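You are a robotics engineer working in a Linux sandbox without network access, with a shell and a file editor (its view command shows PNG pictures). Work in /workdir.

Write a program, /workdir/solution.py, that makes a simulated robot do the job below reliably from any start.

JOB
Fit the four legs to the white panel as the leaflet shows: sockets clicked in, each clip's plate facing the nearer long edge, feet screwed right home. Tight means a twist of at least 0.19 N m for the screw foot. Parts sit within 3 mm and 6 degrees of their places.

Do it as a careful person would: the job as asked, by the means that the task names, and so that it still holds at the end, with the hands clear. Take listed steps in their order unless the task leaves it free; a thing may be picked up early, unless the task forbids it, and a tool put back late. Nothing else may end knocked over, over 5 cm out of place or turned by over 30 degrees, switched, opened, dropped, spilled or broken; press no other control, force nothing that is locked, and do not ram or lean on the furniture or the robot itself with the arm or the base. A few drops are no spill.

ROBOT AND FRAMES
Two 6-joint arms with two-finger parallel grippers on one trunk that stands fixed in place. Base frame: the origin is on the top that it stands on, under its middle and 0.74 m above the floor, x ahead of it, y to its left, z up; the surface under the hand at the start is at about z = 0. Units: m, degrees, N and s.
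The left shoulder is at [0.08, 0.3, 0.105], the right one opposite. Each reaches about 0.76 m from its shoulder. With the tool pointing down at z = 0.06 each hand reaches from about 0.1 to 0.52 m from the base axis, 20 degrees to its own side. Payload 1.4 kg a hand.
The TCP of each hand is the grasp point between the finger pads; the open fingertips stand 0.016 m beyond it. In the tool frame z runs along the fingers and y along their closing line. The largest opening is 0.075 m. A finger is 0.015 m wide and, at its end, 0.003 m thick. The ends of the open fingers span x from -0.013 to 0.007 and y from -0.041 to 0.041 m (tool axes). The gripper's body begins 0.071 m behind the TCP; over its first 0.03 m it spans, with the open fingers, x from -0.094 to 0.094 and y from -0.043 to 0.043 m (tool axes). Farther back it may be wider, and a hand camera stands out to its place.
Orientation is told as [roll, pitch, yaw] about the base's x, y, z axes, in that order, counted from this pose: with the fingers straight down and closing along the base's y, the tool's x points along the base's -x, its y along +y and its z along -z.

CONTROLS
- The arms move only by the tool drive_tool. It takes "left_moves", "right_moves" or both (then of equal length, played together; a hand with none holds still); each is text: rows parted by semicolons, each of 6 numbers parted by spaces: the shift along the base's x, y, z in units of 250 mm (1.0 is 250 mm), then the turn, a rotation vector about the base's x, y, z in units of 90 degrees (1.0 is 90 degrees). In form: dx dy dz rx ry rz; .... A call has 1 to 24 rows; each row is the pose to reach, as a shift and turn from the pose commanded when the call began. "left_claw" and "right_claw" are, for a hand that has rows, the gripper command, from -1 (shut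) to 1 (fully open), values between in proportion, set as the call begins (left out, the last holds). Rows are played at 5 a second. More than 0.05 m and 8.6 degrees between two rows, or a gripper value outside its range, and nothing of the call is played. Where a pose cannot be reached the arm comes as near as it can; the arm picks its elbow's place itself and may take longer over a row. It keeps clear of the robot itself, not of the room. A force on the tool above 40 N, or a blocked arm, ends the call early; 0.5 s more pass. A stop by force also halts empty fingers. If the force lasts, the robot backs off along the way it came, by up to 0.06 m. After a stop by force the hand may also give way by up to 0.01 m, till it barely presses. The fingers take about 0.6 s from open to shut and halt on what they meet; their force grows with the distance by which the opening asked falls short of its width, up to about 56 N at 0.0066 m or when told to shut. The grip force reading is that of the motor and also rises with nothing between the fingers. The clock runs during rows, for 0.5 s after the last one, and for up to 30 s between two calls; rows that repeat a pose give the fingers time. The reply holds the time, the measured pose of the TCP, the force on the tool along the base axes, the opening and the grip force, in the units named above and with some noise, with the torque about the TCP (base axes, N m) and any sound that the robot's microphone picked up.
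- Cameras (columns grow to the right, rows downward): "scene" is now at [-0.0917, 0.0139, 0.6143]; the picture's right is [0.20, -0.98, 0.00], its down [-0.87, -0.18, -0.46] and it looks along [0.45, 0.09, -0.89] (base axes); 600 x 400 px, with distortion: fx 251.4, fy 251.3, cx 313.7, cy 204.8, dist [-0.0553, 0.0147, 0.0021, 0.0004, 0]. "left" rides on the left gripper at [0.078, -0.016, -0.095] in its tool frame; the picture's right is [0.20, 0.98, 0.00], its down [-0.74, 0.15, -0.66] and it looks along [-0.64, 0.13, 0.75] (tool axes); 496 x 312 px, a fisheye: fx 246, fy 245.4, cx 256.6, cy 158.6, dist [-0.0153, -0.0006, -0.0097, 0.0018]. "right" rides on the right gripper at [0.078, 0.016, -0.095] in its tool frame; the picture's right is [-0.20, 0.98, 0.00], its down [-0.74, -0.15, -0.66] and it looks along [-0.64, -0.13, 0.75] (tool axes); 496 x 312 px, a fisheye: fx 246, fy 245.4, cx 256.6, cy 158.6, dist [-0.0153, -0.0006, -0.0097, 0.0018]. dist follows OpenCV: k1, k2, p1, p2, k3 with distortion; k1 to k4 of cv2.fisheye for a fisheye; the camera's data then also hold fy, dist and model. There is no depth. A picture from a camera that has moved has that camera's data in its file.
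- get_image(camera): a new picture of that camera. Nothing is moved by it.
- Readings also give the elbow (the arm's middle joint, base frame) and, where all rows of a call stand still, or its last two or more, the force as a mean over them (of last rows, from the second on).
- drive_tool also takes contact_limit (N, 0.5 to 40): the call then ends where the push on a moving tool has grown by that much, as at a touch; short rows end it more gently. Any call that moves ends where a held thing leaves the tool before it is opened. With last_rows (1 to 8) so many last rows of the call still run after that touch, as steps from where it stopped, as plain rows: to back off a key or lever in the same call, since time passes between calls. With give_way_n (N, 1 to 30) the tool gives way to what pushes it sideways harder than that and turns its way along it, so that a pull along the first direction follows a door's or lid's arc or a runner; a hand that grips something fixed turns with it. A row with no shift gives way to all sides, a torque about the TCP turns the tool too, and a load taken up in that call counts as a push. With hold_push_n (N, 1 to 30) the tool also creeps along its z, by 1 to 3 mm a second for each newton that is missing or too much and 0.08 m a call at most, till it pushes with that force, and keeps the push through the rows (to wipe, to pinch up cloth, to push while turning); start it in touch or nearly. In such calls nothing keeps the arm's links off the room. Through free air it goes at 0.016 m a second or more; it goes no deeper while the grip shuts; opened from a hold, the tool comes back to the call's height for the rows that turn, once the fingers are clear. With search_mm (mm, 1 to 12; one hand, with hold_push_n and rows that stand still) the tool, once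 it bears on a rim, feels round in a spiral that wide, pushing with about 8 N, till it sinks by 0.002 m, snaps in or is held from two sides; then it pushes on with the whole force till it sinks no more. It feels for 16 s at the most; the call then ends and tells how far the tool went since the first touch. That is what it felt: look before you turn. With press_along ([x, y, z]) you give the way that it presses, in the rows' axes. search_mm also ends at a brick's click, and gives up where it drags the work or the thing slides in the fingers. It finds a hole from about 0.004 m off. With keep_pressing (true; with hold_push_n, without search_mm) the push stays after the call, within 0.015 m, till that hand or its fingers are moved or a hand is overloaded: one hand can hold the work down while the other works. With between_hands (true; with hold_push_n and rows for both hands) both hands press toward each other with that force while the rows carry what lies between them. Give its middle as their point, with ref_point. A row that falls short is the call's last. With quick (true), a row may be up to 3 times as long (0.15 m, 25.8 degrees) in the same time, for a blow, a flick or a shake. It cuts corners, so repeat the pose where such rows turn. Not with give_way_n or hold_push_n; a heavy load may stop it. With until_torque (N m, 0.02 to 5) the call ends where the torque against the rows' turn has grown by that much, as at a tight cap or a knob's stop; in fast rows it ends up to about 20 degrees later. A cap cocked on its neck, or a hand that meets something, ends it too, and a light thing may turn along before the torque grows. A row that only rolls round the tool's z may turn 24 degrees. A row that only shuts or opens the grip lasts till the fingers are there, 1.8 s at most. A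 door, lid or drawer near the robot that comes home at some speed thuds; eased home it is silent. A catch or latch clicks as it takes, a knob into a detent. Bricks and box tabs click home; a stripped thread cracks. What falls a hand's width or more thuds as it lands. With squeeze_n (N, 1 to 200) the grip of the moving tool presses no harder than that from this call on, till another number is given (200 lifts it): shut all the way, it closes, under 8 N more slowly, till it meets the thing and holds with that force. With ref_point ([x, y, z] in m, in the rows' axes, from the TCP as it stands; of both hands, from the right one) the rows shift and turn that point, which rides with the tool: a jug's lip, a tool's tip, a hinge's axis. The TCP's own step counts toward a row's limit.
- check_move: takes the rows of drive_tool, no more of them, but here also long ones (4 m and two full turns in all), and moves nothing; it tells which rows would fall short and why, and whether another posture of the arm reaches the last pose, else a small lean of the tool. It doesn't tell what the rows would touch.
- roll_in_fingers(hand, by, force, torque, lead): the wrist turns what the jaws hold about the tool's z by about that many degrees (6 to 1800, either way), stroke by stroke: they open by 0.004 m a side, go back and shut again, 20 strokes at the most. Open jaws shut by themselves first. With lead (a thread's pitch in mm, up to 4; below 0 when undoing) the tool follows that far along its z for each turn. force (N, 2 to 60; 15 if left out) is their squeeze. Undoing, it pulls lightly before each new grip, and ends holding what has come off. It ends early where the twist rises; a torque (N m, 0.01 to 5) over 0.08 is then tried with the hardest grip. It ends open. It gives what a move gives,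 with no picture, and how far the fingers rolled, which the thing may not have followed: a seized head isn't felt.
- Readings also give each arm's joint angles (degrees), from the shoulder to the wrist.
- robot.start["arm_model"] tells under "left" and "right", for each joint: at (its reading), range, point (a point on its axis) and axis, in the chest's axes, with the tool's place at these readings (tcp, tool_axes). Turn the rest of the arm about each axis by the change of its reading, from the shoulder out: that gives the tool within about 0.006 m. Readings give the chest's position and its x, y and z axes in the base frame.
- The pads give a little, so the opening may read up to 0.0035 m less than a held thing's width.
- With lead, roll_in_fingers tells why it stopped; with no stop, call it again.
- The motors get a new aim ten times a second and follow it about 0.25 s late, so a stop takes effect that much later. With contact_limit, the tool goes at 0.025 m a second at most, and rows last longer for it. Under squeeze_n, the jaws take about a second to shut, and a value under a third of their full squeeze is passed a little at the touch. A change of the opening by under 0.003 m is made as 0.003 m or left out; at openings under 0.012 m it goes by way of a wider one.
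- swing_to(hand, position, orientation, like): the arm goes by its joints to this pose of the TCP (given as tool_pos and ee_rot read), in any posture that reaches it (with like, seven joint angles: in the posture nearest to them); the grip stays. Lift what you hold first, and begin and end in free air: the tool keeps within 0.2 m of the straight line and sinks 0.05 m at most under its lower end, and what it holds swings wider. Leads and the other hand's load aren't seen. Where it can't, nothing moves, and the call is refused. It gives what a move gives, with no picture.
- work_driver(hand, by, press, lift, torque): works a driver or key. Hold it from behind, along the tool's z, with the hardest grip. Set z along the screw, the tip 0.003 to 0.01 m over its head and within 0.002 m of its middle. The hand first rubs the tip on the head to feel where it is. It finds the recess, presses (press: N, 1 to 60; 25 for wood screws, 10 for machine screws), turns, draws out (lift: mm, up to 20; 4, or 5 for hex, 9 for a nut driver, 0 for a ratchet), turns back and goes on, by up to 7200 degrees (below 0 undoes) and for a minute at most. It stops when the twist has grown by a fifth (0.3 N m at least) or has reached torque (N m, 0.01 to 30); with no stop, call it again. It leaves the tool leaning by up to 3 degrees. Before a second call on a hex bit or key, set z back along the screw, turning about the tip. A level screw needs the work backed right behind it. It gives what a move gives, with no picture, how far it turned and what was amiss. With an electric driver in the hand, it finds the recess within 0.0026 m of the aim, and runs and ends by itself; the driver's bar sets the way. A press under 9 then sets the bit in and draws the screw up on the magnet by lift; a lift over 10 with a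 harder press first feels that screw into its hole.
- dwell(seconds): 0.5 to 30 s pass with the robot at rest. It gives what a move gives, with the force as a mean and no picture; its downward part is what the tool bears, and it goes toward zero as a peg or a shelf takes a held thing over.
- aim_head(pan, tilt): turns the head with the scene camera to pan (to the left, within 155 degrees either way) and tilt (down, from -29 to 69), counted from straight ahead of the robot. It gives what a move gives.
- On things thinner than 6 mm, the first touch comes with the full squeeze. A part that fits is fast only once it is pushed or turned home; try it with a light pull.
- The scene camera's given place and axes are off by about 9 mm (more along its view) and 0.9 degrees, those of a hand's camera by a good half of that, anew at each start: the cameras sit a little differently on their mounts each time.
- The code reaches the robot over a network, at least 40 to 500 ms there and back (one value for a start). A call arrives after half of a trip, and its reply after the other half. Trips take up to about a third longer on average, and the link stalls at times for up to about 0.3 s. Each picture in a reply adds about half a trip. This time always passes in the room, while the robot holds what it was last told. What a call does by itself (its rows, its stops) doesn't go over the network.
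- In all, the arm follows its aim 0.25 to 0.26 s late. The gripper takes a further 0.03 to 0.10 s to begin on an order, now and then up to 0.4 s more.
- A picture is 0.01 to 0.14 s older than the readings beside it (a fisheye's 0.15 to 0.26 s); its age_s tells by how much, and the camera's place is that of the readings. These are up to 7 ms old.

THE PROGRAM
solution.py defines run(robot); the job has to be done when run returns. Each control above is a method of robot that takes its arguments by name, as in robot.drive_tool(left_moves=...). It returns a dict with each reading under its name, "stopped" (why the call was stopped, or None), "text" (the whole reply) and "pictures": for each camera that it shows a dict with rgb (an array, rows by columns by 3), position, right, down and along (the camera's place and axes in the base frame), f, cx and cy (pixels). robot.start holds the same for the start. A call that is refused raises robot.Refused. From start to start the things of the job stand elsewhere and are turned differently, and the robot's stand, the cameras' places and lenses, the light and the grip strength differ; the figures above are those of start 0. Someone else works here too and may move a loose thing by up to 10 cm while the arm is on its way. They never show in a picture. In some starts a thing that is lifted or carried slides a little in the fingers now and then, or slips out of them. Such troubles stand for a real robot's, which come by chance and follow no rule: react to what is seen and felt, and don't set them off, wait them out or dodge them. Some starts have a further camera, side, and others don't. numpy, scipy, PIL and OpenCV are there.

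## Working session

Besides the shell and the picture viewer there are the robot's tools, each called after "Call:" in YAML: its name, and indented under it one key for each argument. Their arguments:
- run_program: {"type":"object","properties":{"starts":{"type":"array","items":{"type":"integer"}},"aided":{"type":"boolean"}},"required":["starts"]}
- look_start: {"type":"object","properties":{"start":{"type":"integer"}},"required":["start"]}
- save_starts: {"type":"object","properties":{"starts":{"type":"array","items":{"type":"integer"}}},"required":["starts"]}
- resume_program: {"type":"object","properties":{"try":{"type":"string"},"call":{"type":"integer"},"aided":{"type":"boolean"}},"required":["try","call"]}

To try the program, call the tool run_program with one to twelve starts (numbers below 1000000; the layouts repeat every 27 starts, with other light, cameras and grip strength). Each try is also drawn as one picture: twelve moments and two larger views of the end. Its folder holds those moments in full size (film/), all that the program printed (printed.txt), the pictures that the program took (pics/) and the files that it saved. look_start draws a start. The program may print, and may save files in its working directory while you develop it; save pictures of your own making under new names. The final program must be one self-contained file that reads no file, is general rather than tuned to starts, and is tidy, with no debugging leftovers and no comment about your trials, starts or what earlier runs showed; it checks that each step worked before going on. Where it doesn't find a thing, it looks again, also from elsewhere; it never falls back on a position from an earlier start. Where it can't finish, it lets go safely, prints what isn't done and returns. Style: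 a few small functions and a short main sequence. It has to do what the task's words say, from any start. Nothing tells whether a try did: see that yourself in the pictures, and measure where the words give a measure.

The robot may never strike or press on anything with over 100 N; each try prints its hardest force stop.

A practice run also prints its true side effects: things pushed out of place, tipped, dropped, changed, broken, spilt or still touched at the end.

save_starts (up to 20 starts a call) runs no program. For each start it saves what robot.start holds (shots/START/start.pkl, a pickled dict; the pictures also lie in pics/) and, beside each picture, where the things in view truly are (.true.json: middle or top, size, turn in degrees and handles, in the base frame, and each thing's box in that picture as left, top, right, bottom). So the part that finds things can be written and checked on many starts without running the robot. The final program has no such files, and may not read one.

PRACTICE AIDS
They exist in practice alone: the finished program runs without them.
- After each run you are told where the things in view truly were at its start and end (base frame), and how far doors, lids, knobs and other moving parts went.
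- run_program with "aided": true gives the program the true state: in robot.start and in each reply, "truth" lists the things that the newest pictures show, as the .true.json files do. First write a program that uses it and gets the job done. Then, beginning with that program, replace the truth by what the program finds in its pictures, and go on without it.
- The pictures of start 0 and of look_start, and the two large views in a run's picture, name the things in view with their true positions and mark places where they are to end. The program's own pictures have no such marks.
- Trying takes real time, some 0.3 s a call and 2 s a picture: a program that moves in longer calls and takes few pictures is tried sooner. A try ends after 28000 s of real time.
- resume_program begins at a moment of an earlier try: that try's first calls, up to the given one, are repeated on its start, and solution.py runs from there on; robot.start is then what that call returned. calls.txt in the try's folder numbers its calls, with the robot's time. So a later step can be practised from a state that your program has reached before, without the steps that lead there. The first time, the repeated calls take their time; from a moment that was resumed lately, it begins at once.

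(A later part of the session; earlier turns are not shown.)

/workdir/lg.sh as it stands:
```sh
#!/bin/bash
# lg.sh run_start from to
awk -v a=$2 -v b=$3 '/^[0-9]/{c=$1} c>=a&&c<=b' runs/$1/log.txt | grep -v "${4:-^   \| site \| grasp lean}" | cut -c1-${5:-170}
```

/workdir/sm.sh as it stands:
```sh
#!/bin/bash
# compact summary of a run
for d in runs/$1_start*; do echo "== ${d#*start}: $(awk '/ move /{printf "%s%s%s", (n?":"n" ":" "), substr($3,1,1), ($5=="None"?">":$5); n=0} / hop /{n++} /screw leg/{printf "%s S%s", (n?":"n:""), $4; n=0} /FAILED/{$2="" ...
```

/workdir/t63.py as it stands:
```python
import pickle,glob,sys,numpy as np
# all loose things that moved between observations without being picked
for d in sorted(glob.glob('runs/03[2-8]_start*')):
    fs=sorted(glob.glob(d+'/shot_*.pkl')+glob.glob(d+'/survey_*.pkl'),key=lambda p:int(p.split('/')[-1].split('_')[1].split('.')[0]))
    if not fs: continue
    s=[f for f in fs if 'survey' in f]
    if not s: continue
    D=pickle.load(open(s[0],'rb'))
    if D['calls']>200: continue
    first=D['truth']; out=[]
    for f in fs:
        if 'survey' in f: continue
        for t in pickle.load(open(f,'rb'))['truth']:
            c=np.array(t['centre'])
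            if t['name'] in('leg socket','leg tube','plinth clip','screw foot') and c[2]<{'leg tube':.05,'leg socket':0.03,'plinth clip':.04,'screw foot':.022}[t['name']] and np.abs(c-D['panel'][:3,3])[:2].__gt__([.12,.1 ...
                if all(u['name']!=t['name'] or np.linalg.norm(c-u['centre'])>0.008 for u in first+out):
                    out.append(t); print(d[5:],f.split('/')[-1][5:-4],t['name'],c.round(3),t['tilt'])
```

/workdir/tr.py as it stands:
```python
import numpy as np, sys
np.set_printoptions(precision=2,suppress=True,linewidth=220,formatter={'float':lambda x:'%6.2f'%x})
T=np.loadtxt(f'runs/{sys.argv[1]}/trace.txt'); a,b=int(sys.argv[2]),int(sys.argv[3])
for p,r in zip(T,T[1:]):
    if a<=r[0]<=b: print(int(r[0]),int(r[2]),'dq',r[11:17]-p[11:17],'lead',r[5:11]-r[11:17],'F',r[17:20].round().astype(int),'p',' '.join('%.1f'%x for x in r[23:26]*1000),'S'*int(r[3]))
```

Call:
run_program:
  starts: [300,302,303,305,306,307,308,310,311,312,313,315]
  aided: true

```text
start 300: the program ran to its end; ended at 2083 s after 1709 calls; force stops 0; side effects: none; picture: runs/044_start300/film.png
truly, at the start (base frame, m): leg tube middle [0.452, 0.433, 0.048], turned -132.0 degrees; plinth clip middle [0.28, 0.001, 0.039], turned -123.0 degrees; leg tube middle [0.208, 0.772, 0.048], turned 98.0 degrees; plinth clip middle [0.259, -0.071, 0.035], turned -88.0 degrees; leg tube middle [0.453, 0.497, 0.048], turned -51.0 degrees; plinth clip middle [0.289, -0.151, 0.038], turned 168.0 degrees; leg tube middle [0.178, 0.469, 0.048], turned -167.0 degrees; plinth clip middle [0.26, -0.218, 0.035], turned -89.0 degrees; leg socket middle [0.265, 0.495, 0.034], turned -90.0 degrees; screw foot middle [0.074, 0.15, 0.019], turned 122.0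 degrees; leg socket middle [0.265, 0.57, 0.034], turned -90.0 degrees; screw foot middle [0.225, -0.293, 0.019], turned -60.0 degrees; leg socket middle [0.425, 0.642, 0.02], turned -80.0 degrees; screw foot middle [0.429, -0.12, 0.019], turned 121.0 degrees; leg socket middle [0.383, 0.812, 0.02], turned -79.0 degrees; screw foot middle [0.074, -0.116, 0.019], turned 43.0 degrees
truly, at the end (base frame, m): leg tube middle [0.405, 0.35, 0.071], turned -115.0 degrees; plinth clip middle [0.258, 0.35, 0.055], turned -92.0 degrees; leg tube middle [0.265, 0.35, 0.07], turned 104.0 degrees; plinth clip middle [0.259, 0.15, 0.055], turned -91.0 degrees; leg tube middle [0.405, 0.15, 0.07], turned -33.0 degrees; plinth clip middle [0.411, 0.15, 0.055], turned 88.0 degrees; leg tube middle [0.265, 0.15, 0.071], turned 162.0 degrees; plinth clip middle [0.411, 0.35, 0.055], turned 88.0 degrees; leg socket middle [0.265, 0.15, 0.026], turned -171.0 degrees; screw foot middle [0.265, 0.35, 0.114], turned -110.0 degrees; leg socket middle [0.265, 0.35, 0.026], turned -132.0 degrees; screw foot middle [0.405, 0.15, 0.114], turned 117.0 degrees; leg socket middle [0.405, 0.35, 0.026], turned -116.0 degrees; screw foot middle [0.405, 0.35, 0.114], turned -173.0 degrees; leg socket middle [0.405, 0.15, 0.026], turned -150.0 degrees; screw foot middle [0.265, 0.15, 0.114], turned 110.0 degrees
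All four legs are fitted.

start 302: the program ran to its end; ended at 2888 s after 2256 calls; force stops 0; side effects: none; picture: runs/044_start302/film.png
truly, at the start (base frame, m): leg tube middle [0.362, 0.613, 0.048], turned 151.0 degrees; plinth clip middle [0.254, -0.146, 0.035], turned -83.0 degrees; leg tube middle [-0.018, 0.365, 0.048], turned 134.0 degrees; plinth clip middle [0.208, -0.217, 0.035], turned -86.0 degrees; leg tube middle [0.401, 0.313, 0.048], turned -42.0 degrees; plinth clip middle [0.209, -0.295, 0.035], turned -90.0 degrees; leg tube middle [0.06, 0.537, 0.048], turned 78.0 degrees; plinth clip middle [0.209, -0.37, 0.035], turned -90.0 degrees; leg socket middle [0.231, 0.291, 0.022], turned -171.0 degrees; screw foot middle [0.147, -0.005, 0.019], turned 135.0 degrees; leg socket middle [0.215, 0.42, 0.034], turned -90.0 degrees; screw foot middle [0.421, -0.09, 0.019], turned -72.0 degrees; leg socket middle [0.215, 0.495, 0.034], turned -90.0 degrees; screw foot middle [0.334, -0.439, 0.019], turned 38.0 degrees; leg socket middle [0.392, 0.537, 0.02], turned -44.0 degrees; screw foot middle [0.224, -0.494, 0.019], turned -84.0 degrees
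truly, at the end (base frame, m): leg tube middle [0.355, 0.0, 0.071], turned 120.0 degrees; plinth clip middle [0.209, 0.0, 0.055], turned -91.0 degrees; leg tube middle [0.217, 0.199, 0.072], turned 175.0 degrees; plinth clip middle [0.361, 0.2, 0.055], turned 90.0 degrees; leg tube middle [0.355, 0.2, 0.071], turned 39.0 degrees; plinth clip middle [0.362, 0.0, 0.055], turned 88.0 degrees; leg tube middle [0.215, 0.0, 0.071], turned -110.0 degrees; plinth clip middle [0.211, 0.199, 0.056], turned -91.0 degrees; leg socket middle [0.355, 0.0, 0.026], turned -128.0 degrees; screw foot middle [0.218, 0.199, 0.115], turned 127.0 degrees; leg socket middle [0.216, 0.2, 0.027], turned 172.0 degrees; screw foot middle [0.355, 0.2, 0.114], turned 35.0 degrees; leg socket middle [0.355, 0.2, 0.026], turned 154.0 degrees; screw foot middle [0.215, 0.0, 0.114], turned 91.0 degrees; leg socket middle [0.215, 0.0, 0.026], turned -114.0 degrees; screw foot middle [0.355, 0.0, 0.114], turned 74.0 degrees
All four legs are fitted.

start 303: the program ran to its end; ended at 2623 s after 1746 calls; force stops 0; side effects: none; picture: runs/044_start303/film.png
truly, at the start (base frame, m): leg tube middle [0.116, 0.205, 0.048], turned 169.0 degrees; plinth clip middle [0.244, -0.103, 0.038], turned 1.0 degrees; leg tube middle [0.164, 0.482, 0.048], turned -18.0 degrees; plinth clip middle [0.256, -0.17, 0.035], turned -85.0 degrees; leg tube middle [0.49, 0.657, 0.048], turned -20.0 degrees; plinth clip middle [0.259, -0.245, 0.035], turned -90.0 degrees; leg tube middle [0.208, 0.394, 0.048], turned -118.0 degrees; plinth clip middle [0.323, -0.265, 0.035], turned -7.0 degrees; leg socket middle [0.429, 0.379, 0.02], turned 88.0 degrees; screw foot middle [0.146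, -0.21, 0.019], turned 166.0 degrees; leg socket middle [0.265, 0.47, 0.034], turned -90.0 degrees; screw foot middle [0.531, -0.249, 0.019], turned 33.0 degrees; leg socket middle [0.437, 0.512, 0.02], turned 26.0 degrees; screw foot middle [0.412, -0.145, 0.02], turned -142.0 degrees; leg socket middle [0.35, 0.682, 0.021], turned 169.0 degrees; screw foot middle [0.208, -0.026, 0.019], turned 163.0 degrees
truly, at the end (base frame, m): leg tube middle [0.265, 0.25, 0.071], turned -114.0 degrees; plinth clip middle [0.411, 0.05, 0.055], turned 88.0 degrees; leg tube middle [0.266, 0.05, 0.071], turned -78.0 degrees; plinth clip middle [0.258, 0.05, 0.055], turned -87.0 degrees; leg tube middle [0.405, 0.05, 0.07], turned -30.0 degrees; plinth clip middle [0.411, 0.25, 0.055], turned 89.0 degrees; leg tube middle [0.405, 0.25, 0.07], turned -108.0 degrees; plinth clip middle [0.259, 0.25, 0.055], turned -88.0 degrees; leg socket middle [0.265, 0.05, 0.026], turned 20.0 degrees; screw foot middle [0.265, 0.25, 0.114], turned -5.0 degrees; leg socket middle [0.265, 0.25, 0.026], turned -131.0 degrees; screw foot middle [0.405, 0.05, 0.114], turned 132.0 degrees; leg socket middle [0.405, 0.25, 0.026], turned 5.0 degrees; screw foot middle [0.405, 0.25, 0.114], turned -9.0 degrees; leg socket middle [0.405, 0.05, 0.026], turned 56.0 degrees; screw foot middle [0.266, 0.05, 0.114], turned -106.0 degrees
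All four legs are fitted.

start 305: the program ran to its end; ended at 2542 s after 2140 calls; force stops 0; side effects: none; picture: runs/044_start305/film.png
truly, at the start (base frame, m): leg tube middle [0.361, 0.748, 0.048], turned 137.0 degrees; plinth clip middle [0.259, -0.095, 0.035], turned -90.0 degrees; leg tube middle [0.531, 0.551, 0.048], turned 33.0 degrees; plinth clip middle [0.259, -0.17, 0.035], turned -90.0 degrees; leg tube middle [0.539, 0.398, 0.048], turned -154.0 degrees; plinth clip middle [0.259, -0.245, 0.035], turned -90.0 degrees; leg tube middle [0.523, 0.631, 0.048], turned -78.0 degrees; plinth clip middle [0.252, -0.321, 0.04], turned 90.0 degrees; leg socket middle [0.206, 0.381, 0.022], turned 178.0 degrees; screw foot middle [0.292, -0.022, 0.019], turned -95.0 degrees; leg socket middle [0.164, 0.533, 0.02], turned -28.0 degrees; screw foot middle [0.117, 0.036, 0.019], turned 131.0 degrees; leg socket middle [0.191, 0.618, 0.02], turned 0.0 degrees; screw foot middle [0.176, -0.41, 0.019], turned 91.0 degrees; leg socket middle [0.261, 0.689, 0.02], turned -15.0 degrees; screw foot middle [0.174, -0.183, 0.019], turned 13.0 degrees
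truly, at the end (base frame, m): leg tube middle [0.405, 0.05, 0.071], turned 82.0 degrees; plinth clip middle [0.259, 0.25, 0.055], turned -91.0 degrees; leg tube middle [0.405, 0.25, 0.071], turned 17.0 degrees; plinth clip middle [0.26, 0.05, 0.055], turned -92.0 degrees; leg tube middle [0.265, 0.05, 0.071], turned 59.0 degrees; plinth clip middle [0.411, 0.25, 0.055], turned 90.0 degrees; leg tube middle [0.265, 0.25, 0.071], turned -139.0 degrees; plinth clip middle [0.411, 0.05, 0.055], turned 88.0 degrees; leg socket middle [0.405, 0.05, 0.026], turned -128.0 degrees; screw foot middle [0.405, 0.25, 0.114], turned 85.0 degrees; leg socket middle [0.265, 0.25, 0.026], turned -119.0 degrees; screw foot middle [0.265, 0.05, 0.115], turned 75.0 degrees; leg socket middle [0.405, 0.25, 0.026], turned 167.0 degrees; screw foot middle [0.265, 0.25, 0.114], turned -68.0 degrees; leg socket middle [0.265, 0.05, 0.026], turned -137.0 degrees; screw foot middle [0.405, 0.05, 0.114], turned 88.0 degrees
All four legs are fitted.

start 306: the program ran to its end; ended at 2088 s after 1800 calls; force stops 0; side effects: none; picture: runs/044_start306/film.png
truly, at the start (base frame, m): leg tube middle [0.298, 0.333, 0.048], turned -41.0 degrees; plinth clip middle [0.271, -0.088, 0.04], turned -49.0 degrees; leg tube middle [0.474, 0.537, 0.048], turned -174.0 degrees; plinth clip middle [0.259, -0.17, 0.035], turned -90.0 degrees; leg tube middle [0.152, 0.211, 0.048], turned 30.0 degrees; plinth clip middle [0.261, -0.243, 0.035], turned -97.0 degrees; leg tube middle [0.422, 0.453, 0.048], turned -27.0 degrees; plinth clip middle [0.259, -0.32, 0.035], turned -90.0 degrees; leg socket middle [0.265, 0.395, 0.034], turned -90.0 degrees; screw foot middle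 [0.412, -0.156, 0.02], turned 100.0 degrees; leg socket middle [0.18, 0.438, 0.02], turned 64.0 degrees; screw foot middle [0.436, -0.273, 0.019], turned -121.0 degrees; leg socket middle [0.17, 0.572, 0.02], turned -15.0 degrees; screw foot middle [0.161, -0.185, 0.019], turned 54.0 degrees; leg socket middle [0.244, 0.677, 0.023], turned -173.0 degrees; screw foot middle [0.432, -0.08, 0.019], turned 102.0 degrees
truly, at the end (base frame, m): leg tube middle [0.405, 0.25, 0.071], turned -60.0 degrees; plinth clip middle [0.259, 0.05, 0.055], turned -92.0 degrees; leg tube middle [0.265, 0.25, 0.071], turned -151.0 degrees; plinth clip middle [0.411, 0.05, 0.055], turned 89.0 degrees; leg tube middle [0.405, 0.05, 0.07], turned 72.0 degrees; plinth clip middle [0.411, 0.25, 0.055], turned 90.0 degrees; leg tube middle [0.266, 0.05, 0.071], turned -164.0 degrees; plinth clip middle [0.258, 0.25, 0.055], turned -91.0 degrees; leg socket middle [0.405, 0.25, 0.026], turned -174.0 degrees; screw foot middle [0.405, 0.05, 0.114], turned -179.0 degrees; leg socket middle [0.265, 0.05, 0.026], turned -73.0 degrees; screw foot middle [0.266, 0.05, 0.114], turned -116.0 degrees; leg socket middle [0.265, 0.25, 0.026], turned -94.0 degrees; screw foot middle [0.265, 0.25, 0.114], turned -122.0 degrees; leg socket middle [0.405, 0.05, 0.026], turned 78.0 degrees; screw foot middle [0.405, 0.25, 0.114], turned 151.0 degrees
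All four legs are fitted.

start 307: the program ran to its end; ended at 2311 s after 1808 calls; force stops 0; side effects: none; picture: runs/044_start307/film.png
truly, at the start (base frame, m): leg tube middle [0.384, 0.358, 0.048], turned 160.0 degrees; plinth clip middle [0.285, -0.163, 0.035], turned 64.0 degrees; leg tube middle [0.126, 0.39, 0.048], turned 153.0 degrees; plinth clip middle [0.293, -0.255, 0.035], turned 154.0 degrees; leg tube middle [0.516, 0.524, 0.048], turned -106.0 degrees; plinth clip middle [0.209, -0.295, 0.035], turned -90.0 degrees; leg tube middle [0.415, 0.557, 0.048], turned -153.0 degrees; plinth clip middle [0.287, -0.339, 0.035], turned -175.0 degrees; leg socket middle [0.215, 0.345, 0.034], turned -90.0 degrees; screw foot middle [0.382, -0.25, 0.019], turned 111.0 degrees; leg socket middle [0.107, 0.464, 0.02], turned -30.0 degrees; screw foot middle [0.198, -0.437, 0.019], turned 69.0 degrees; leg socket middle [0.134, 0.543, 0.02], turned 91.0 degrees; screw foot middle [0.098, -0.105, 0.019], turned -33.0 degrees; leg socket middle [0.221, 0.644, 0.02], turned 98.0 degrees; screw foot middle [0.503, -0.375, 0.019], turned 119.0 degrees
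truly, at the end (base frame, m): leg tube middle [0.355, 0.2, 0.071], turned -173.0 degrees; plinth clip middle [0.361, 0.0, 0.055], turned 89.0 degrees; leg tube middle [0.215, 0.2, 0.071], turned 104.0 degrees; plinth clip middle [0.361, 0.201, 0.055], turned 91.0 degrees; leg tube middle [0.355, 0.0, 0.07], turned -110.0 degrees; plinth clip middle [0.209, 0.2, 0.055], turned -91.0 degrees; leg tube middle [0.215, 0.0, 0.071], turned -164.0 degrees; plinth clip middle [0.209, 0.0, 0.055], turned -92.0 degrees; leg socket middle [0.215, 0.2, 0.026], turned -152.0 degrees; screw foot middle [0.355, 0.0, 0.114], turned -151.0 degrees; leg socket middle [0.355, 0.0, 0.026], turned 159.0 degrees; screw foot middle [0.215, 0.2, 0.114], turned -49.0 degrees; leg socket middle [0.355, 0.2, 0.026], turned -10.0 degrees; screw foot middle [0.355, 0.201, 0.114], turned 123.0 degrees; leg socket middle [0.215, 0.0, 0.026], turned -41.0 degrees; screw foot middle [0.215, 0.0, 0.114], turned -79.0 degrees
All four legs are fitted.

start 308: the program ran to its end; ended at 2622 s after 1756 calls; force stops 0; side effects: none; picture: runs/044_start308/film.png
truly, at the start (base frame, m): leg tube middle [0.244, 0.319, 0.048], turned -96.0 degrees; plinth clip middle [0.251, -0.137, 0.035], turned -91.0 degrees; leg tube middle [0.081, 0.505, 0.048], turned -158.0 degrees; plinth clip middle [0.33, -0.174, 0.035], turned -22.0 degrees; leg tube middle [0.434, 0.317, 0.048], turned -92.0 degrees; plinth clip middle [0.259, -0.245, 0.035], turned -90.0 degrees; leg tube middle [0.491, 0.502, 0.048], turned -140.0 degrees; plinth clip middle [0.259, -0.32, 0.035], turned -90.0 degrees; leg socket middle [0.206, 0.389, 0.022], turned -14.0 degrees; screw foot middle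 [0.158, 0.01, 0.019], turned 128.0 degrees; leg socket middle [0.17, 0.499, 0.02], turned 8.0 degrees; screw foot middle [0.097, -0.164, 0.019], turned 22.0 degrees; leg socket middle [0.265, 0.545, 0.034], turned -90.0 degrees; screw foot middle [0.476, -0.163, 0.019], turned 123.0 degrees; leg socket middle [0.249, 0.71, 0.02], turned -162.0 degrees; screw foot middle [0.238, -0.433, 0.019], turned 102.0 degrees
truly, at the end (base frame, m): leg tube middle [0.265, 0.25, 0.071], turned -117.0 degrees; plinth clip middle [0.258, 0.05, 0.055], turned -90.0 degrees; leg tube middle [0.405, 0.25, 0.071], turned 130.0 degrees; plinth clip middle [0.411, 0.25, 0.055], turned 90.0 degrees; leg tube middle [0.265, 0.05, 0.071], turned -87.0 degrees; plinth clip middle [0.259, 0.25, 0.055], turned -91.0 degrees; leg tube middle [0.405, 0.05, 0.071], turned -132.0 degrees; plinth clip middle [0.411, 0.05, 0.055], turned 89.0 degrees; leg socket middle [0.405, 0.25, 0.026], turned -139.0 degrees; screw foot middle [0.405, 0.25, 0.114], turned -145.0 degrees; leg socket middle [0.265, 0.25, 0.026], turned -75.0 degrees; screw foot middle [0.265, 0.249, 0.114], turned 160.0 degrees; leg socket middle [0.265, 0.05, 0.026], turned 161.0 degrees; screw foot middle [0.265, 0.049, 0.114], turned -138.0 degrees; leg socket middle [0.405, 0.05, 0.026], turned 86.0 degrees; screw foot middle [0.405, 0.05, 0.114], turned -89.0 degrees
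All four legs are fitted.

start 310: the program ran to its end; ended at 2850 s after 2108 calls; force stops 0; side effects: none; picture: runs/044_start310/film.png
truly, at the start (base frame, m): leg tube middle [0.271, 0.443, 0.048], turned -108.0 degrees; plinth clip middle [0.344, -0.011, 0.035], turned -109.0 degrees; leg tube middle [0.051, 0.612, 0.048], turned -85.0 degrees; plinth clip middle [0.259, -0.07, 0.035], turned -90.0 degrees; leg tube middle [0.47, 0.805, 0.048], turned -84.0 degrees; plinth clip middle [0.31, -0.131, 0.035], turned -78.0 degrees; leg tube middle [0.059, 0.542, 0.048], turned 137.0 degrees; plinth clip middle [0.275, -0.215, 0.04], turned -48.0 degrees; leg socket middle [0.167, 0.539, 0.02], turned 24.0 degrees; screw foot middle [0.51, -0.189, 0.019], turned -87.0 degrees; leg socket middle [0.265, 0.57, 0.034], turned -90.0 degrees; screw foot middle [0.41, -0.144, 0.02], turned -55.0 degrees; leg socket middle [0.265, 0.72, 0.034], turned 42.0 degrees; screw foot middle [0.151, 0.025, 0.019], turned 101.0 degrees; leg socket middle [0.268, 0.818, 0.02], turned -74.0 degrees; screw foot middle [0.304, -0.322, 0.019], turned 1.0 degrees
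truly, at the end (base frame, m): leg tube middle [0.265, 0.15, 0.071], turned -113.0 degrees; plinth clip middle [0.259, 0.35, 0.055], turned -93.0 degrees; leg tube middle [0.405, 0.35, 0.071], turned -99.0 degrees; plinth clip middle [0.259, 0.15, 0.055], turned -90.0 degrees; leg tube middle [0.265, 0.35, 0.07], turned -99.0 degrees; plinth clip middle [0.411, 0.15, 0.055], turned 90.0 degrees; leg tube middle [0.405, 0.15, 0.071], turned 65.0 degrees; plinth clip middle [0.412, 0.35, 0.055], turned 92.0 degrees; leg socket middle [0.265, 0.15, 0.026], turned -85.0 degrees; screw foot middle [0.265, 0.15, 0.114], turned 33.0 degrees; leg socket middle [0.265, 0.35, 0.026], turned -120.0 degrees; screw foot middle [0.405, 0.15, 0.114], turned 13.0 degrees; leg socket middle [0.405, 0.35, 0.026], turned -15.0 degrees; screw foot middle [0.405, 0.35, 0.114], turned -121.0 degrees; leg socket middle [0.405, 0.15, 0.026], turned 141.0 degrees; screw foot middle [0.265, 0.35, 0.114], turned -129.0 degrees
All four legs are fitted.

start 311: the program ran to its end; ended at 3528 s after 2297 calls; force stops 0; side effects: none; picture: runs/044_start311/film.png
truly, at the start (base frame, m): leg tube middle [0.481, 0.415, 0.048], turned 134.0 degrees; plinth clip middle [0.351, -0.155, 0.035], turned -65.0 degrees; leg tube middle [0.516, 0.673, 0.048], turned -125.0 degrees; plinth clip middle [0.259, -0.17, 0.035], turned -90.0 degrees; leg tube middle [0.452, 0.643, 0.048], turned 153.0 degrees; plinth clip middle [0.289, -0.254, 0.038], turned 62.0 degrees; leg tube middle [0.25, 0.678, 0.048], turned 100.0 degrees; plinth clip middle [0.259, -0.32, 0.035], turned -90.0 degrees; leg socket middle [0.278, 0.33, 0.02], turned -156.0 degrees; screw foot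 middle [0.404, -0.04, 0.02], turned -114.0 degrees; leg socket middle [0.206, 0.43, 0.022], turned -135.0 degrees; screw foot middle [0.148, -0.336, 0.019], turned 168.0 degrees; leg socket middle [0.265, 0.545, 0.034], turned -90.0 degrees; screw foot middle [0.513, -0.118, 0.019], turned -160.0 degrees; leg socket middle [0.169, 0.625, 0.02], turned 145.0 degrees; screw foot middle [0.341, -0.397, 0.019], turned 52.0 degrees
truly, at the end (base frame, m): leg tube middle [0.404, 0.25, 0.071], turned 90.0 degrees; plinth clip middle [0.259, 0.05, 0.055], turned -93.0 degrees; leg tube middle [0.265, 0.25, 0.071], turned 174.0 degrees; plinth clip middle [0.259, 0.25, 0.055], turned -91.0 degrees; leg tube middle [0.405, 0.05, 0.071], turned 114.0 degrees; plinth clip middle [0.411, 0.05, 0.055], turned 87.0 degrees; leg tube middle [0.265, 0.05, 0.071], turned -92.0 degrees; plinth clip middle [0.411, 0.25, 0.055], turned 89.0 degrees; leg socket middle [0.405, 0.25, 0.026], turned 125.0 degrees; screw foot middle [0.404, 0.25, 0.114], turned -77.0 degrees; leg socket middle [0.405, 0.05, 0.026], turned -121.0 degrees; screw foot middle [0.265, 0.25, 0.114], turned -54.0 degrees; leg socket middle [0.265, 0.25, 0.026], turned -156.0 degrees; screw foot middle [0.405, 0.05, 0.114], turned -118.0 degrees; leg socket middle [0.265, 0.05, 0.026], turned -35.0 degrees; screw foot middle [0.265, 0.05, 0.114], turned 50.0 degrees
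All four legs are fitted.

start 312: the program ran to its end; ended at 1844 s after 1385 calls; force stops 0; side effects: legs foot1 is still touched; picture: runs/044_start312/film.png
truly, at the start (base frame, m): leg tube middle [0.242, 0.384, 0.048], turned -23.0 degrees; plinth clip middle [0.317, -0.046, 0.035], turned 116.0 degrees; leg tube middle [0.398, 0.396, 0.048], turned -36.0 degrees; plinth clip middle [0.281, -0.13, 0.035], turned -97.0 degrees; leg tube middle [0.393, 0.49, 0.048], turned -151.0 degrees; plinth clip middle [0.21, -0.153, 0.038], turned 0.0 degrees; leg tube middle [0.428, 0.623, 0.048], turned -9.0 degrees; plinth clip middle [0.209, -0.27, 0.035], turned -90.0 degrees; leg socket middle [0.15, 0.447, 0.021], turned -100.0 degrees; screw foot middle [0.024, -0.163, 0.019], turned -64.0 degrees; leg socket middle [0.215, 0.52, 0.034], turned -90.0 degrees; screw foot middle [-0.02, 0.123, 0.019], turned -45.0 degrees; leg socket middle [0.122, 0.573, 0.02], turned -171.0 degrees; screw foot middle [0.311, -0.348, 0.019], turned 118.0 degrees; leg socket middle [0.15, 0.701, 0.021], turned 120.0 degrees; screw foot middle [0.472, -0.216, 0.019], turned 138.0 degrees
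truly, at the end (base frame, m): leg tube middle [0.215, 0.1, 0.071], turned -94.0 degrees; plinth clip middle [0.361, 0.3, 0.055], turned 92.0 degrees; leg tube middle [0.355, 0.3, 0.071], turned -61.0 degrees; plinth clip middle [0.209, 0.1, 0.055], turned -91.0 degrees; leg tube middle [0.355, 0.1, 0.071], turned -144.0 degrees; plinth clip middle [0.361, 0.1, 0.055], turned 87.0 degrees; leg tube middle [0.215, 0.3, 0.071], turned -32.0 degrees; plinth clip middle [0.208, 0.299, 0.055], turned -83.0 degrees; leg socket middle [0.215, 0.3, 0.026], turned -157.0 degrees; screw foot middle [0.024, -0.163, 0.019], turned -64.0 degrees; leg socket middle [0.215, 0.1, 0.026], turned 145.0 degrees; screw foot middle [-0.017, 0.127, 0.101], turned -45.0 degrees; leg socket middle [0.355, 0.3, 0.026], turned 113.0 degrees; screw foot middle [0.356, 0.1, 0.114], turned -95.0 degrees; leg socket middle [0.355, 0.1, 0.026], turned -97.0 degrees; screw foot middle [0.215, 0.1, 0.114], turned -150.0 degrees
Not finished: no free way for the left arm.
Leg 2 lacks: foot, screwing home
Leg 4 lacks: foot, screwing home

start 313: the program ran to its end; ended at 3258 s after 2341 calls; force stops 0; side effects: none; picture: runs/044_start313/film.png
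truly, at the start (base frame, m): leg tube middle [0.042, 0.571, 0.048], turned -125.0 degrees; plinth clip middle [0.259, -0.095, 0.035], turned -90.0 degrees; leg tube middle [0.554, 0.44, 0.048], turned -113.0 degrees; plinth clip middle [0.287, -0.161, 0.038], turned 104.0 degrees; leg tube middle [0.452, 0.695, 0.048], turned -72.0 degrees; plinth clip middle [0.242, -0.243, 0.038], turned 0.0 degrees; leg tube middle [0.324, 0.715, 0.048], turned 35.0 degrees; plinth clip middle [0.309, -0.319, 0.035], turned -29.0 degrees; leg socket middle [0.191, 0.433, 0.02], turned 76.0 degrees; screw foot middle [0.408, -0.033, 0.019], turned -177.0 degrees; leg socket middle [0.265, 0.47, 0.034], turned -90.0 degrees; screw foot middle [0.206, -0.351, 0.02], turned 104.0 degrees; leg socket middle [0.157, 0.541, 0.02], turned 79.0 degrees; screw foot middle [0.159, -0.067, 0.019], turned -99.0 degrees; leg socket middle [0.225, 0.706, 0.02], turned 170.0 degrees; screw foot middle [0.301, -0.43, 0.019], turned 15.0 degrees
truly, at the end (base frame, m): leg tube middle [0.265, 0.05, 0.071], turned 135.0 degrees; plinth clip middle [0.258, 0.25, 0.055], turned -92.0 degrees; leg tube middle [0.405, 0.05, 0.071], turned -143.0 degrees; plinth clip middle [0.411, 0.05, 0.055], turned 88.0 degrees; leg tube middle [0.265, 0.25, 0.071], turned -60.0 degrees; plinth clip middle [0.411, 0.25, 0.055], turned 89.0 degrees; leg tube middle [0.405, 0.25, 0.071], turned -18.0 degrees; plinth clip middle [0.26, 0.05, 0.055], turned -91.0 degrees; leg socket middle [0.405, 0.05, 0.026], turned -37.0 degrees; screw foot middle [0.405, 0.25, 0.114], turned -111.0 degrees; leg socket middle [0.265, 0.25, 0.026], turned -128.0 degrees; screw foot middle [0.265, 0.249, 0.114], turned 7.0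 degrees; leg socket middle [0.265, 0.05, 0.026], turned 142.0 degrees; screw foot middle [0.266, 0.05, 0.115], turned -29.0 degrees; leg socket middle [0.405, 0.25, 0.026], turned 78.0 degrees; screw foot middle [0.405, 0.05, 0.114], turned 107.0 degrees
All four legs are fitted.

start 315: the program ran to its end; ended at 2866 s after 1939 calls; force stops 0; side effects: none; picture: runs/044_start315/film.png
truly, at the start (base frame, m): leg tube middle [0.087, 0.67, 0.048], turned 141.0 degrees; plinth clip middle [0.331, -0.039, 0.035], turned -22.0 degrees; leg tube middle [0.413, 0.797, 0.048], turned -116.0 degrees; plinth clip middle [0.259, -0.12, 0.035], turned -90.0 degrees; leg tube middle [0.24, 0.772, 0.048], turned -102.0 degrees; plinth clip middle [0.296, -0.186, 0.038], turned -63.0 degrees; leg tube middle [0.494, 0.493, 0.048], turned -9.0 degrees; plinth clip middle [0.259, -0.27, 0.035], turned -90.0 degrees; leg socket middle [0.225, 0.392, 0.022], turned -135.0 degrees; screw foot middle [0.388, -0.376, 0.019], turned 84.0 degrees; leg socket middle [0.265, 0.52, 0.034], turned -90.0 degrees; screw foot middle [0.424, -0.158, 0.019], turned -113.0 degrees; leg socket middle [0.172, 0.552, 0.02], turned 127.0 degrees; screw foot middle [0.455, 0.013, 0.019], turned -42.0 degrees; leg socket middle [0.265, 0.67, 0.034], turned -90.0 degrees; screw foot middle [0.102, 0.03, 0.019], turned -38.0 degrees
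truly, at the end (base frame, m): leg tube middle [0.265, 0.1, 0.071], turned 94.0 degrees; plinth clip middle [0.411, 0.3, 0.055], turned 89.0 degrees; leg tube middle [0.265, 0.3, 0.071], turned -159.0 degrees; plinth clip middle [0.259, 0.1, 0.055], turned -90.0 degrees; leg tube middle [0.405, 0.1, 0.071], turned -176.0 degrees; plinth clip middle [0.259, 0.3, 0.055], turned -93.0 degrees; leg tube middle [0.405, 0.3, 0.071], turned 41.0 degrees; plinth clip middle [0.411, 0.099, 0.055], turned 89.0 degrees; leg socket middle [0.405, 0.1, 0.026], turned -74.0 degrees; screw foot middle [0.405, 0.1, 0.114], turned 171.0 degrees; leg socket middle [0.265, 0.3, 0.026], turned -135.0 degrees; screw foot middle [0.265, 0.1, 0.114], turned -3.0 degrees; leg socket middle [0.405, 0.3, 0.026], turned 131.0 degrees; screw foot middle [0.405, 0.3, 0.114], turned 69.0 degrees; leg socket middle [0.265, 0.1, 0.026], turned 170.0 degrees; screw foot middle [0.265, 0.3, 0.114], turned 78.0 degrees
All four legs are fitted.
```

```bash
cd /workdir; cp -r src src_044; ./sm.sh 044 | cut -c1-520; sed -i 's/03\[2-8\]/044/' t63.py; python t63.py | grep -v clip
```

```text
== 300:  s3:1 s2:1 s1:1 s0:1 t2:1 t1:1 t0:1 t3:1 c3:3 c2:2 c> c1:10 c> c0:1 f1:1 S1 f2:1 S2 f3:1 S3 f0:1 S0
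== 302:  s1:1 s3:1 s2:1 s0:1 t1:1 t2 !426 [429  a tube slipped from the fingers] t2:1 t0:1 t3:1 c2:1 c> c1:1 c> c3:1 c> c0:1 f2:1 S2 f1:1 S1 f0:1 S0 f3:1 S3 [2036  a foot does not come tight] S3
== 303:  s3:1 s2:1 s1:1 s0:1 t2:1 t1:1 t0:1 t3:1 c2:1 c> c1:2 c0 [750  a clip is no longer where it was] c0:1 c> c3:1 f2:1 S2 f1:1 S1 f0:1 S0 f> f3:1 S3
== 305:  s3:1 s2:1 s1:1 s0:1 t2:1 t1:1 t0:1 t3:1 c3:1 c2:6 c> c1:1 c> c0:1 f2:1 S2 f0:1 S0 f3 [1524  a foot has not stayed in its place]:1 f1:1 S1 f> f3:1 S3
== 306:  s3:1 s2:1 s1:1 s0:1 t2:1 t1:1 t3:1 t0:2 c2:2 c> c1:1 c> c3:1 c> c0:1 f2:1 S2 f1:1 S1 f0:1 S0 f> f3:1 S3
== 307:  s1:1 s2:1 s3:1 s0:1 t1:1 t2:1 t0:1 t3:1 c2:2 c0:1 c> c1 [724  a clip is no longer where it was] c> c1:1 c> c3:1 f2:1 S2 f0:1 S0 f1:1 S1 f> f3:1 S3
== 308:  s2:1 s3:1 s0:1 s1:1 t2:1 t1:1 t0:1 t3:1 c2:5 c1:1 c> c3:2 c> c0:3 f2:1 S2 f1:1 S1 f0:1 S0 f3:1 S3
== 310:  s3:1 s2:1 s1:1 s0:1 t1:1 t2:1 t0:1 t3:11 c3:13 c2:1 c1:2 c> c0:1 f1:1 S1 f2:1 S2 f0:1 S0 [1657  a foot does not come tight] S0 f> f3:1 S3
== 311:  s3:1 s2:1 s1:1 s0:1 t2:1 t1:1 t0 [529  no tube can be got to its place]:1 t3:1 c2:19 c0:5 c> c3:1 c> c1:1 f2:1 S2 f1:1 S1 f0:1 S0 f> f3:1 S3
== 312:  s2:1 s1:1 s0:1 s3:1 t1:2 t0:1 t2:1 t3:1 c2:1 c1:1 c0:2 c> c3:1 f2:1 S2 f0:1 S0 f1 !1262 [1263  the left arm was stopped on its way] f1 [1375  no free way for the left arm] [1377  no free way for the left arm] [1379  no free way for the left arm] [1381  no free way for the left arm] [1383  no free way for the left arm]
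== 313:  s3:1 s2:1 s1:1 s0:1 t2:1 t1:1 t0:1 t3:1 c3:1 c2:1 c0:1 c> c1:1 f2:1 S2 [1068  a foot does not come tight] S2 [1320  a clip stays askew] S2 [1519  a clip stays askew] S2 f1:1 S1 f0:1 S0 f> f3:1 S3
== 315:  s3:1 s2:1 s1 [266  a socket is no longer where it was] s1:1 s0:1 t2:5 t1:1 t0:1 t3:1 c1:1 c2:1 c> c3:1 c> c0:2 f2:1 S2 f1:1 S1 f0:1 S0 f3:1 S3
044_start302 532_pick leg tube [0.069 0.539 0.048] 0
044_start303 1556_pick screw foot [ 0.127 -0.064  0.019] 0
044_start305 1524_fitted3 screw foot [0.135 0.128 0.019] 58
044_start305 1894_pick screw foot [0.127 0.057 0.019] 0
044_start306 1641_pick screw foot [0.146 0.057 0.019] 0
044_start307 1634_pick screw foot [0.116 0.058 0.019] 0
044_start310 1946_pick screw foot [0.13  0.061 0.019] 0
044_start311 2069_pick screw foot [ 0.139 -0.059  0.019] 0
044_start313 2182_pick screw foot [ 0.133 -0.06   0.019] 0
044_start315 266_lost leg socket [0.126 0.581 0.02 ] 29
```

```bash
cd /workdir; ./lg.sh 044_start312 1225 1400 'site\|^   [a-z]* \[' 220; python tr.py 044_start312 1252 1266 | cut -c1-190
```

```text
1230    stroke -1.818 1.818 10 -5.5 [-0.17] [ 1.1  1.  10. ] [ 3.   1.6 -2.2] c -4/1 f -99/4 s -97/1 t -148/4 z 0.115 rel 49
1239   clip 0.5214 -3.534 [ 0.1 -0.  -0.1] c -4/0 f -99/0 s -97/0 t -147/0 z 0.114 rel 48
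1246    stroke -1.767 1.767 10 -5.7 [-0.11] [1.2 0.3 8.8] [ 1.8  1.  -2.8] c -4/0 f -96/5 s -97/0 t -144/5 z 0.115 rel 48
1255   clip 0.5027 -2.824 [-0.2 -0.3  0.2] c -3/0 f -95/0 s -97/0 t -144/0 z 0.114 rel 49
1260 CHECKPOINT
1260 move foot leg 1 risk 0.8411 left [-0.0227  0.1228  0.0204] direct
1261   grasp lean 30 risk 0.8411 [-123.  -35.  148.   40.  -14.  -29.]
1262 !! drive_tool  left hand out of reach, approached as far as the arm can: row 17 (row 17: the arm can't take that pose from this posture; short by 0.013 m and 5.0 deg
1263 FAILED the left arm was stopped on its way
1353 survey
1354 CHECKPOINT
1354 move foot leg 1 risk 0.8636 left [-0.0225  0.1229  0.0197] direct
1356   grasp lean 30 risk 0.8636 [-124.  -35.  148.   39.  -15.  -30.]
1359   look 0.8298 [-0.024  0.124  0.022] tilt 1 | ok off [-4  1  3] tilt 0 yaw -45
1359   grasp lean 30 risk 0.896 [-122.  -35.  147.   40.  -13.  -30.]
1362   look 0.8111 [-0.024  0.124  0.022] tilt 1 | ok off [-4  1  2] tilt 0 yaw -45
1362   grasp lean 30 risk 0.833 [-123.  -35.  147.   40.  -13.  -30.]
1365   look 0.8129 [-0.024  0.124  0.022] tilt 1 | ok off [-4  1  2] tilt 0 yaw -45
1365   grasp lean 30 risk 0.9038 [-123.  -35.  147.   40.  -13.  -30.]
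1370   shut [ 0.6  0.1 -0.2] [ 0.4  0.2 -0.5] 48.5
1375   fits 0.4833 0.4884
1375   load [-0.5  0.1  0.4] [ 0.4 -0.2 -0.2] 48.5 [-0.023  0.123  0.066] tilt 1 | ok off [-4  0  3] tilt 0 yaw -45
1375   carry risk 0.06664 [ -1. -12. 101.  61.  -2.  -5.]
1375 FAILED no free way for the left arm
1377   carry risk 0.03067 [-79.   2. 112.  34.   2.   1.]
1377 FAILED no free way for the left arm
1379   carry risk 0.03067 [-79.   2. 112.  34.   2.   1.]
1379 FAILED no free way for the left arm
1381   carry risk 0.03067 [-79.   2. 112.  34.   2.   1.]
1381 FAILED no free way for the left arm
1383   carry risk 0.03067 [-79.   2. 112.  34.   2.   1.]
1383 FAILED no free way for the left arm
1385   carry risk 0.03067 [-79.   2. 112.  34.   2.   1.]
1253 18 dq [  4.88  -1.06   1.40  -2.74  34.43 121.86] lead [ -0.07  -0.08   0.48  -0.40   0.38  -0.08] F [-2  2 -1] p 353.1 106.2 138.4 
1254 1 dq [ -0.00   0.08  -0.10   0.02  -0.00  -0.00] lead [ -0.06  -0.16   0.58  -0.42   0.38  -0.08] F [-1  1 -1] p 353.4 106.0 138.4 
1256 9 dq [ -2.32  -3.77   5.64 -10.73 -17.62 -60.52] lead [ -0.56  -0.89   0.93  -0.47  -0.43  -0.61] F [ 2 -1  1] p 353.4 105.6 136.1 
1257 1 dq [ -0.47  -0.15  -2.95   2.71  -0.47  -0.62] lead [ -0.30  -0.84   0.08  -0.01  -0.11  -0.19] F [1 1 0] p 352.2 103.8 150.0 
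1258 1 dq [  0.13   0.08  -2.62   2.34   0.28   0.50] lead [ -0.43   0.20  -0.03   0.25   0.07  -0.11] F [-2  1 -1] p 351.8 103.7 161.3 
1259 1 dq [ -0.30   0.18  -2.84   2.78  -0.36  -0.19] lead [ -0.30   0.19  -0.08   0.14   0.02  -0.38] F [ 0  2 -2] p 350.2 104.3 172.7 
1260 1 dq [ -0.00  -0.04  -0.03   0.06  -0.00  -0.00] lead [ -0.29   0.23  -0.06   0.07   0.02  -0.37] F [-2  2  0] p 350.0 104.4 172.9 
1261 1 dq [  0.00   0.00   0.00   0.00   0.00   0.00] lead [ -0.29   0.23  -0.06   0.07   0.02  -0.37] F [-1  1 -2] p 350.0 104.4 172.9 
1262 24 dq [-74.21 -77.09  36.54 -38.38 -15.59  -9.21] lead [-21.51  10.94  14.59  12.55  -6.64 -11.71] F [-1  0  0] p 39.0 123.8 392.2 
1264 1 dq [  2.06   0.05  -0.07   0.16   1.94  -0.28] lead [  0.00   0.00   0.00   0.00   0.00   0.00] F [-1  0  1] p 38.9 123.8 392.2 
1265 1 dq [ -5.84   0.00   0.04  -0.35  -5.85   1.09] lead [  5.84  -0.00  -0.04   0.35   5.85  -1.09] F [-1  0  0] p 39.3 123.9 392.6 
1266 1 dq [  2.37   1.64  -2.31   0.45   2.49  -0.51] lead [  4.87   0.34  -0.71   0.92   4.75  -0.80] F [-1 -1 -1] p 38.1 123.1 402.6 
```

```bash
cd /workdir; ./lg.sh 044_start302 405 432 'xx' 200; ./lg.sh 044_start302 1880 2260 'site\|^   [a-z]* \[\|stroke.* 18 0' 200; grep -h "heard" runs/044*/log.txt | cut -d' ' -f3- | sed 's/[0-9.]*//g' | sort | uniq -c
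```

```text
407   fitted 0.6615 [ 3.2 -0.3  0.3] [-0.5 -1.6  0. ] [0.355 0.203 0.071] tilt 2 | ok off [0 3 0] tilt 0 yaw -56
408 CHECKPOINT
408 move tube leg 2 risk 0.1334 left [0.0541 0.5373 0.0462] direct
409   grasp lean 20 risk 0.1334 [ 90. -17. 126.  49.  -1.   3.]
412   look 0.8113 [0.053 0.538 0.048] tilt 1 | ok off [-7  1  0] tilt 0 yaw 78
412   grasp lean 20 risk 0.154 [ 91. -17. 126.  49.  -1.   3.]
415   look 0.8286 [0.052 0.538 0.048] tilt 1 | ok off [-8  1  0] tilt 0 yaw 78
415   grasp lean 20 risk 0.1671 [ 91. -17. 126.  49.  -1.   3.]
418   look 0.8068 [0.052 0.538 0.048] tilt 1 | ok off [-8  1  0] tilt 0 yaw 78
418   grasp lean 20 risk 0.1571 [ 91. -17. 126.  49.  -1.   3.]
423   shut [-0.5  0.7 -0.5] [-0.3  0.8 -1.4] 30.1
426 !! drive_tool stopped in row 1 (left hand): the held thing left the tool; the commanded pose is now the measured one
429 FAILED a tube slipped from the fingers
1943    stroke 22 -22 25 6 [0.21 0.17 0.16 0.14] [ 1.2  0.8 20.3] [ 0.8 -0.5 -5.1] c 1/1 f -40/5 s -157/0 t -5/5 z 0.115 rel 325
1955    stroke 6 -7 27 7 [0.16 0.19] [ 1.4  0.2 23.1] [ 0.2 -0.7 -3.8] c 1/4 f -53/6 s -158/1 t -14/6 z 0.115 rel 321
1969    stroke 22 -22 25 6.5 [0.17 0.2  0.17 0.14] [ 1.2 -0.4 21.3] [ 0.  -1.1 -4.8] c -3/2 f -97/6 s -161/1 t -56/6 z 0.115 rel 319
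1981    stroke 6 -7 27 7.5 [0.21 0.17] [ 2.7 -0.3 22.5] [-0.  -0.5 -4.3] c -4/4 f -110/7 s -163/1 t -66/7 z 0.115 rel 316
1995    stroke 22 -22 25 7 [0.22 0.26 0.21 0.16] [ 1.4 -0.6 21.3] [-1.3  0.1 -5.4] c -14/2 f -154/6 s -170/1 t -106/6 z 0.115 rel 312
2007    stroke 6 -7 27 8 [0.18 0.19] [ 3.7 -0.1 21.1] [ 0.4 -0.5 -4.3] c -18/4 f -168/7 s -174/1 t -119/7 z 0.115 rel 311
2021    stroke 22 -22 25 7.5 [0.18 0.21 0.18 0.08] [ 1.5  0.5 20.1] [-0.1 -1.7 -3.6] c -37/3 f 148/7 s 171/2 t -164/7 z 0.115 rel 312
2033    stroke 6 -7 27 8.5 [0.22 0.22] [ 0.5 -0.1 21.6] [-0.1 -0.8 -3.5] c -43/4 f 135/8 s 166/2 t -177/7 z 0.115 rel 312
2036 FAILED a foot does not come tight
2120 survey
2121 CHECKPOINT
2121 screw leg 3 risk 1.027 left half 60 lean 10 [-33. -19. 116.  72.  -1.  -2.]
2138    stroke 22 -22 25 6 [0.24 0.14 0.28 0.2 ] [ 1.8 -0.1 20.5] [-0.6 -0.9 -4.9] c -56/2 f 90/6 s 163/1 t 138/6 z 0.115 rel 312
2149    stroke 6 -7 27 7 [0.2  0.17] [ 2.3 -1.3 22.3] [ 0.5 -1.1 -4.9] c -61/3 f 77/6 s 162/1 t 124/6 z 0.115 rel 313
2163    stroke 22 -22 25 6.5 [0.17 0.13 0.16 0.17] [ 1.7  0.1 22.6] [ 0.2 -0.3 -4.8] c -79/1 f 32/5 s 160/1 t 80/5 z 0.115 rel 312
2174    stroke 6 -7 27 7.5 [0.33 0.34] [ 2.4 -0.7 23.5] [-0.1 -1.3 -5.1] c -89/3 f 18/7 s 155/1 t 66/7 z 0.115 rel 312
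2183   clip 0.4759 -87.5 [-0.1 -0.3 -0.6] c -88/0 f 16/0 s 155/0 t 64/0 z 0.114 rel 312
2191    stroke -20 20 10 -5.5 [-0.06] [-1.1  1.2  8.2] [-0.2 -0.4 -1.6] c -59/2 f 53/6 s 156/1 t 102/6 z 0.115 rel 311
2200   clip 0.4196 -55.97 [ 0.5 -0.6  0.4] c -57/1 f 55/1 s 156/1 t 103/1 z 0.115 rel 312
2207    stroke -20 20 10 -5.7 [-0.17] [-1.7  1.7  7.7] [ 1.2 -0.5 -0.7] c -29/2 f 93/6 s 162/2 t 141/6 z 0.115 rel 312
2216   clip 0.4928 -26.48 [ 0.5 -0.3  1. ] c -28/1 f 95/1 s 162/1 t 143/1 z 0.115 rel 312
2224    stroke -13.24 13.24 10 -5.9 [-0.2] [-0.7  1.2  7.4] [ 0.2 -1.3 -1.6] c -10/3 f 119/8 s 170/2 t 167/7 z 0.115 rel 312
2233   clip 0.4301 -7.116 [ 1.5 -1.2  0.5] c -8/2 f 121/2 s 170/2 t 169/2 z 0.115 rel 312
2241    stroke -3.558 3.558 10 -6.1 [-0.16] [-1.6  1.3  9.5] [ 0.5 -0.6  0.1] c -3/3 f 125/8 s 172/3 t 173/8 z 0.115 rel 312
2250   clip 0.4195 -0.7207 [ 1.9 -1.3  0.2] c -2/2 f 127/2 s 172/2 t 175/2 z 0.115 rel 312
2255 CHECKPOINT
     45 drive_tool  heard: snap
      3 drive_tool stopped in row  (left hand): the arm was blocked; the commanded pose is now the measured one heard: snap
```

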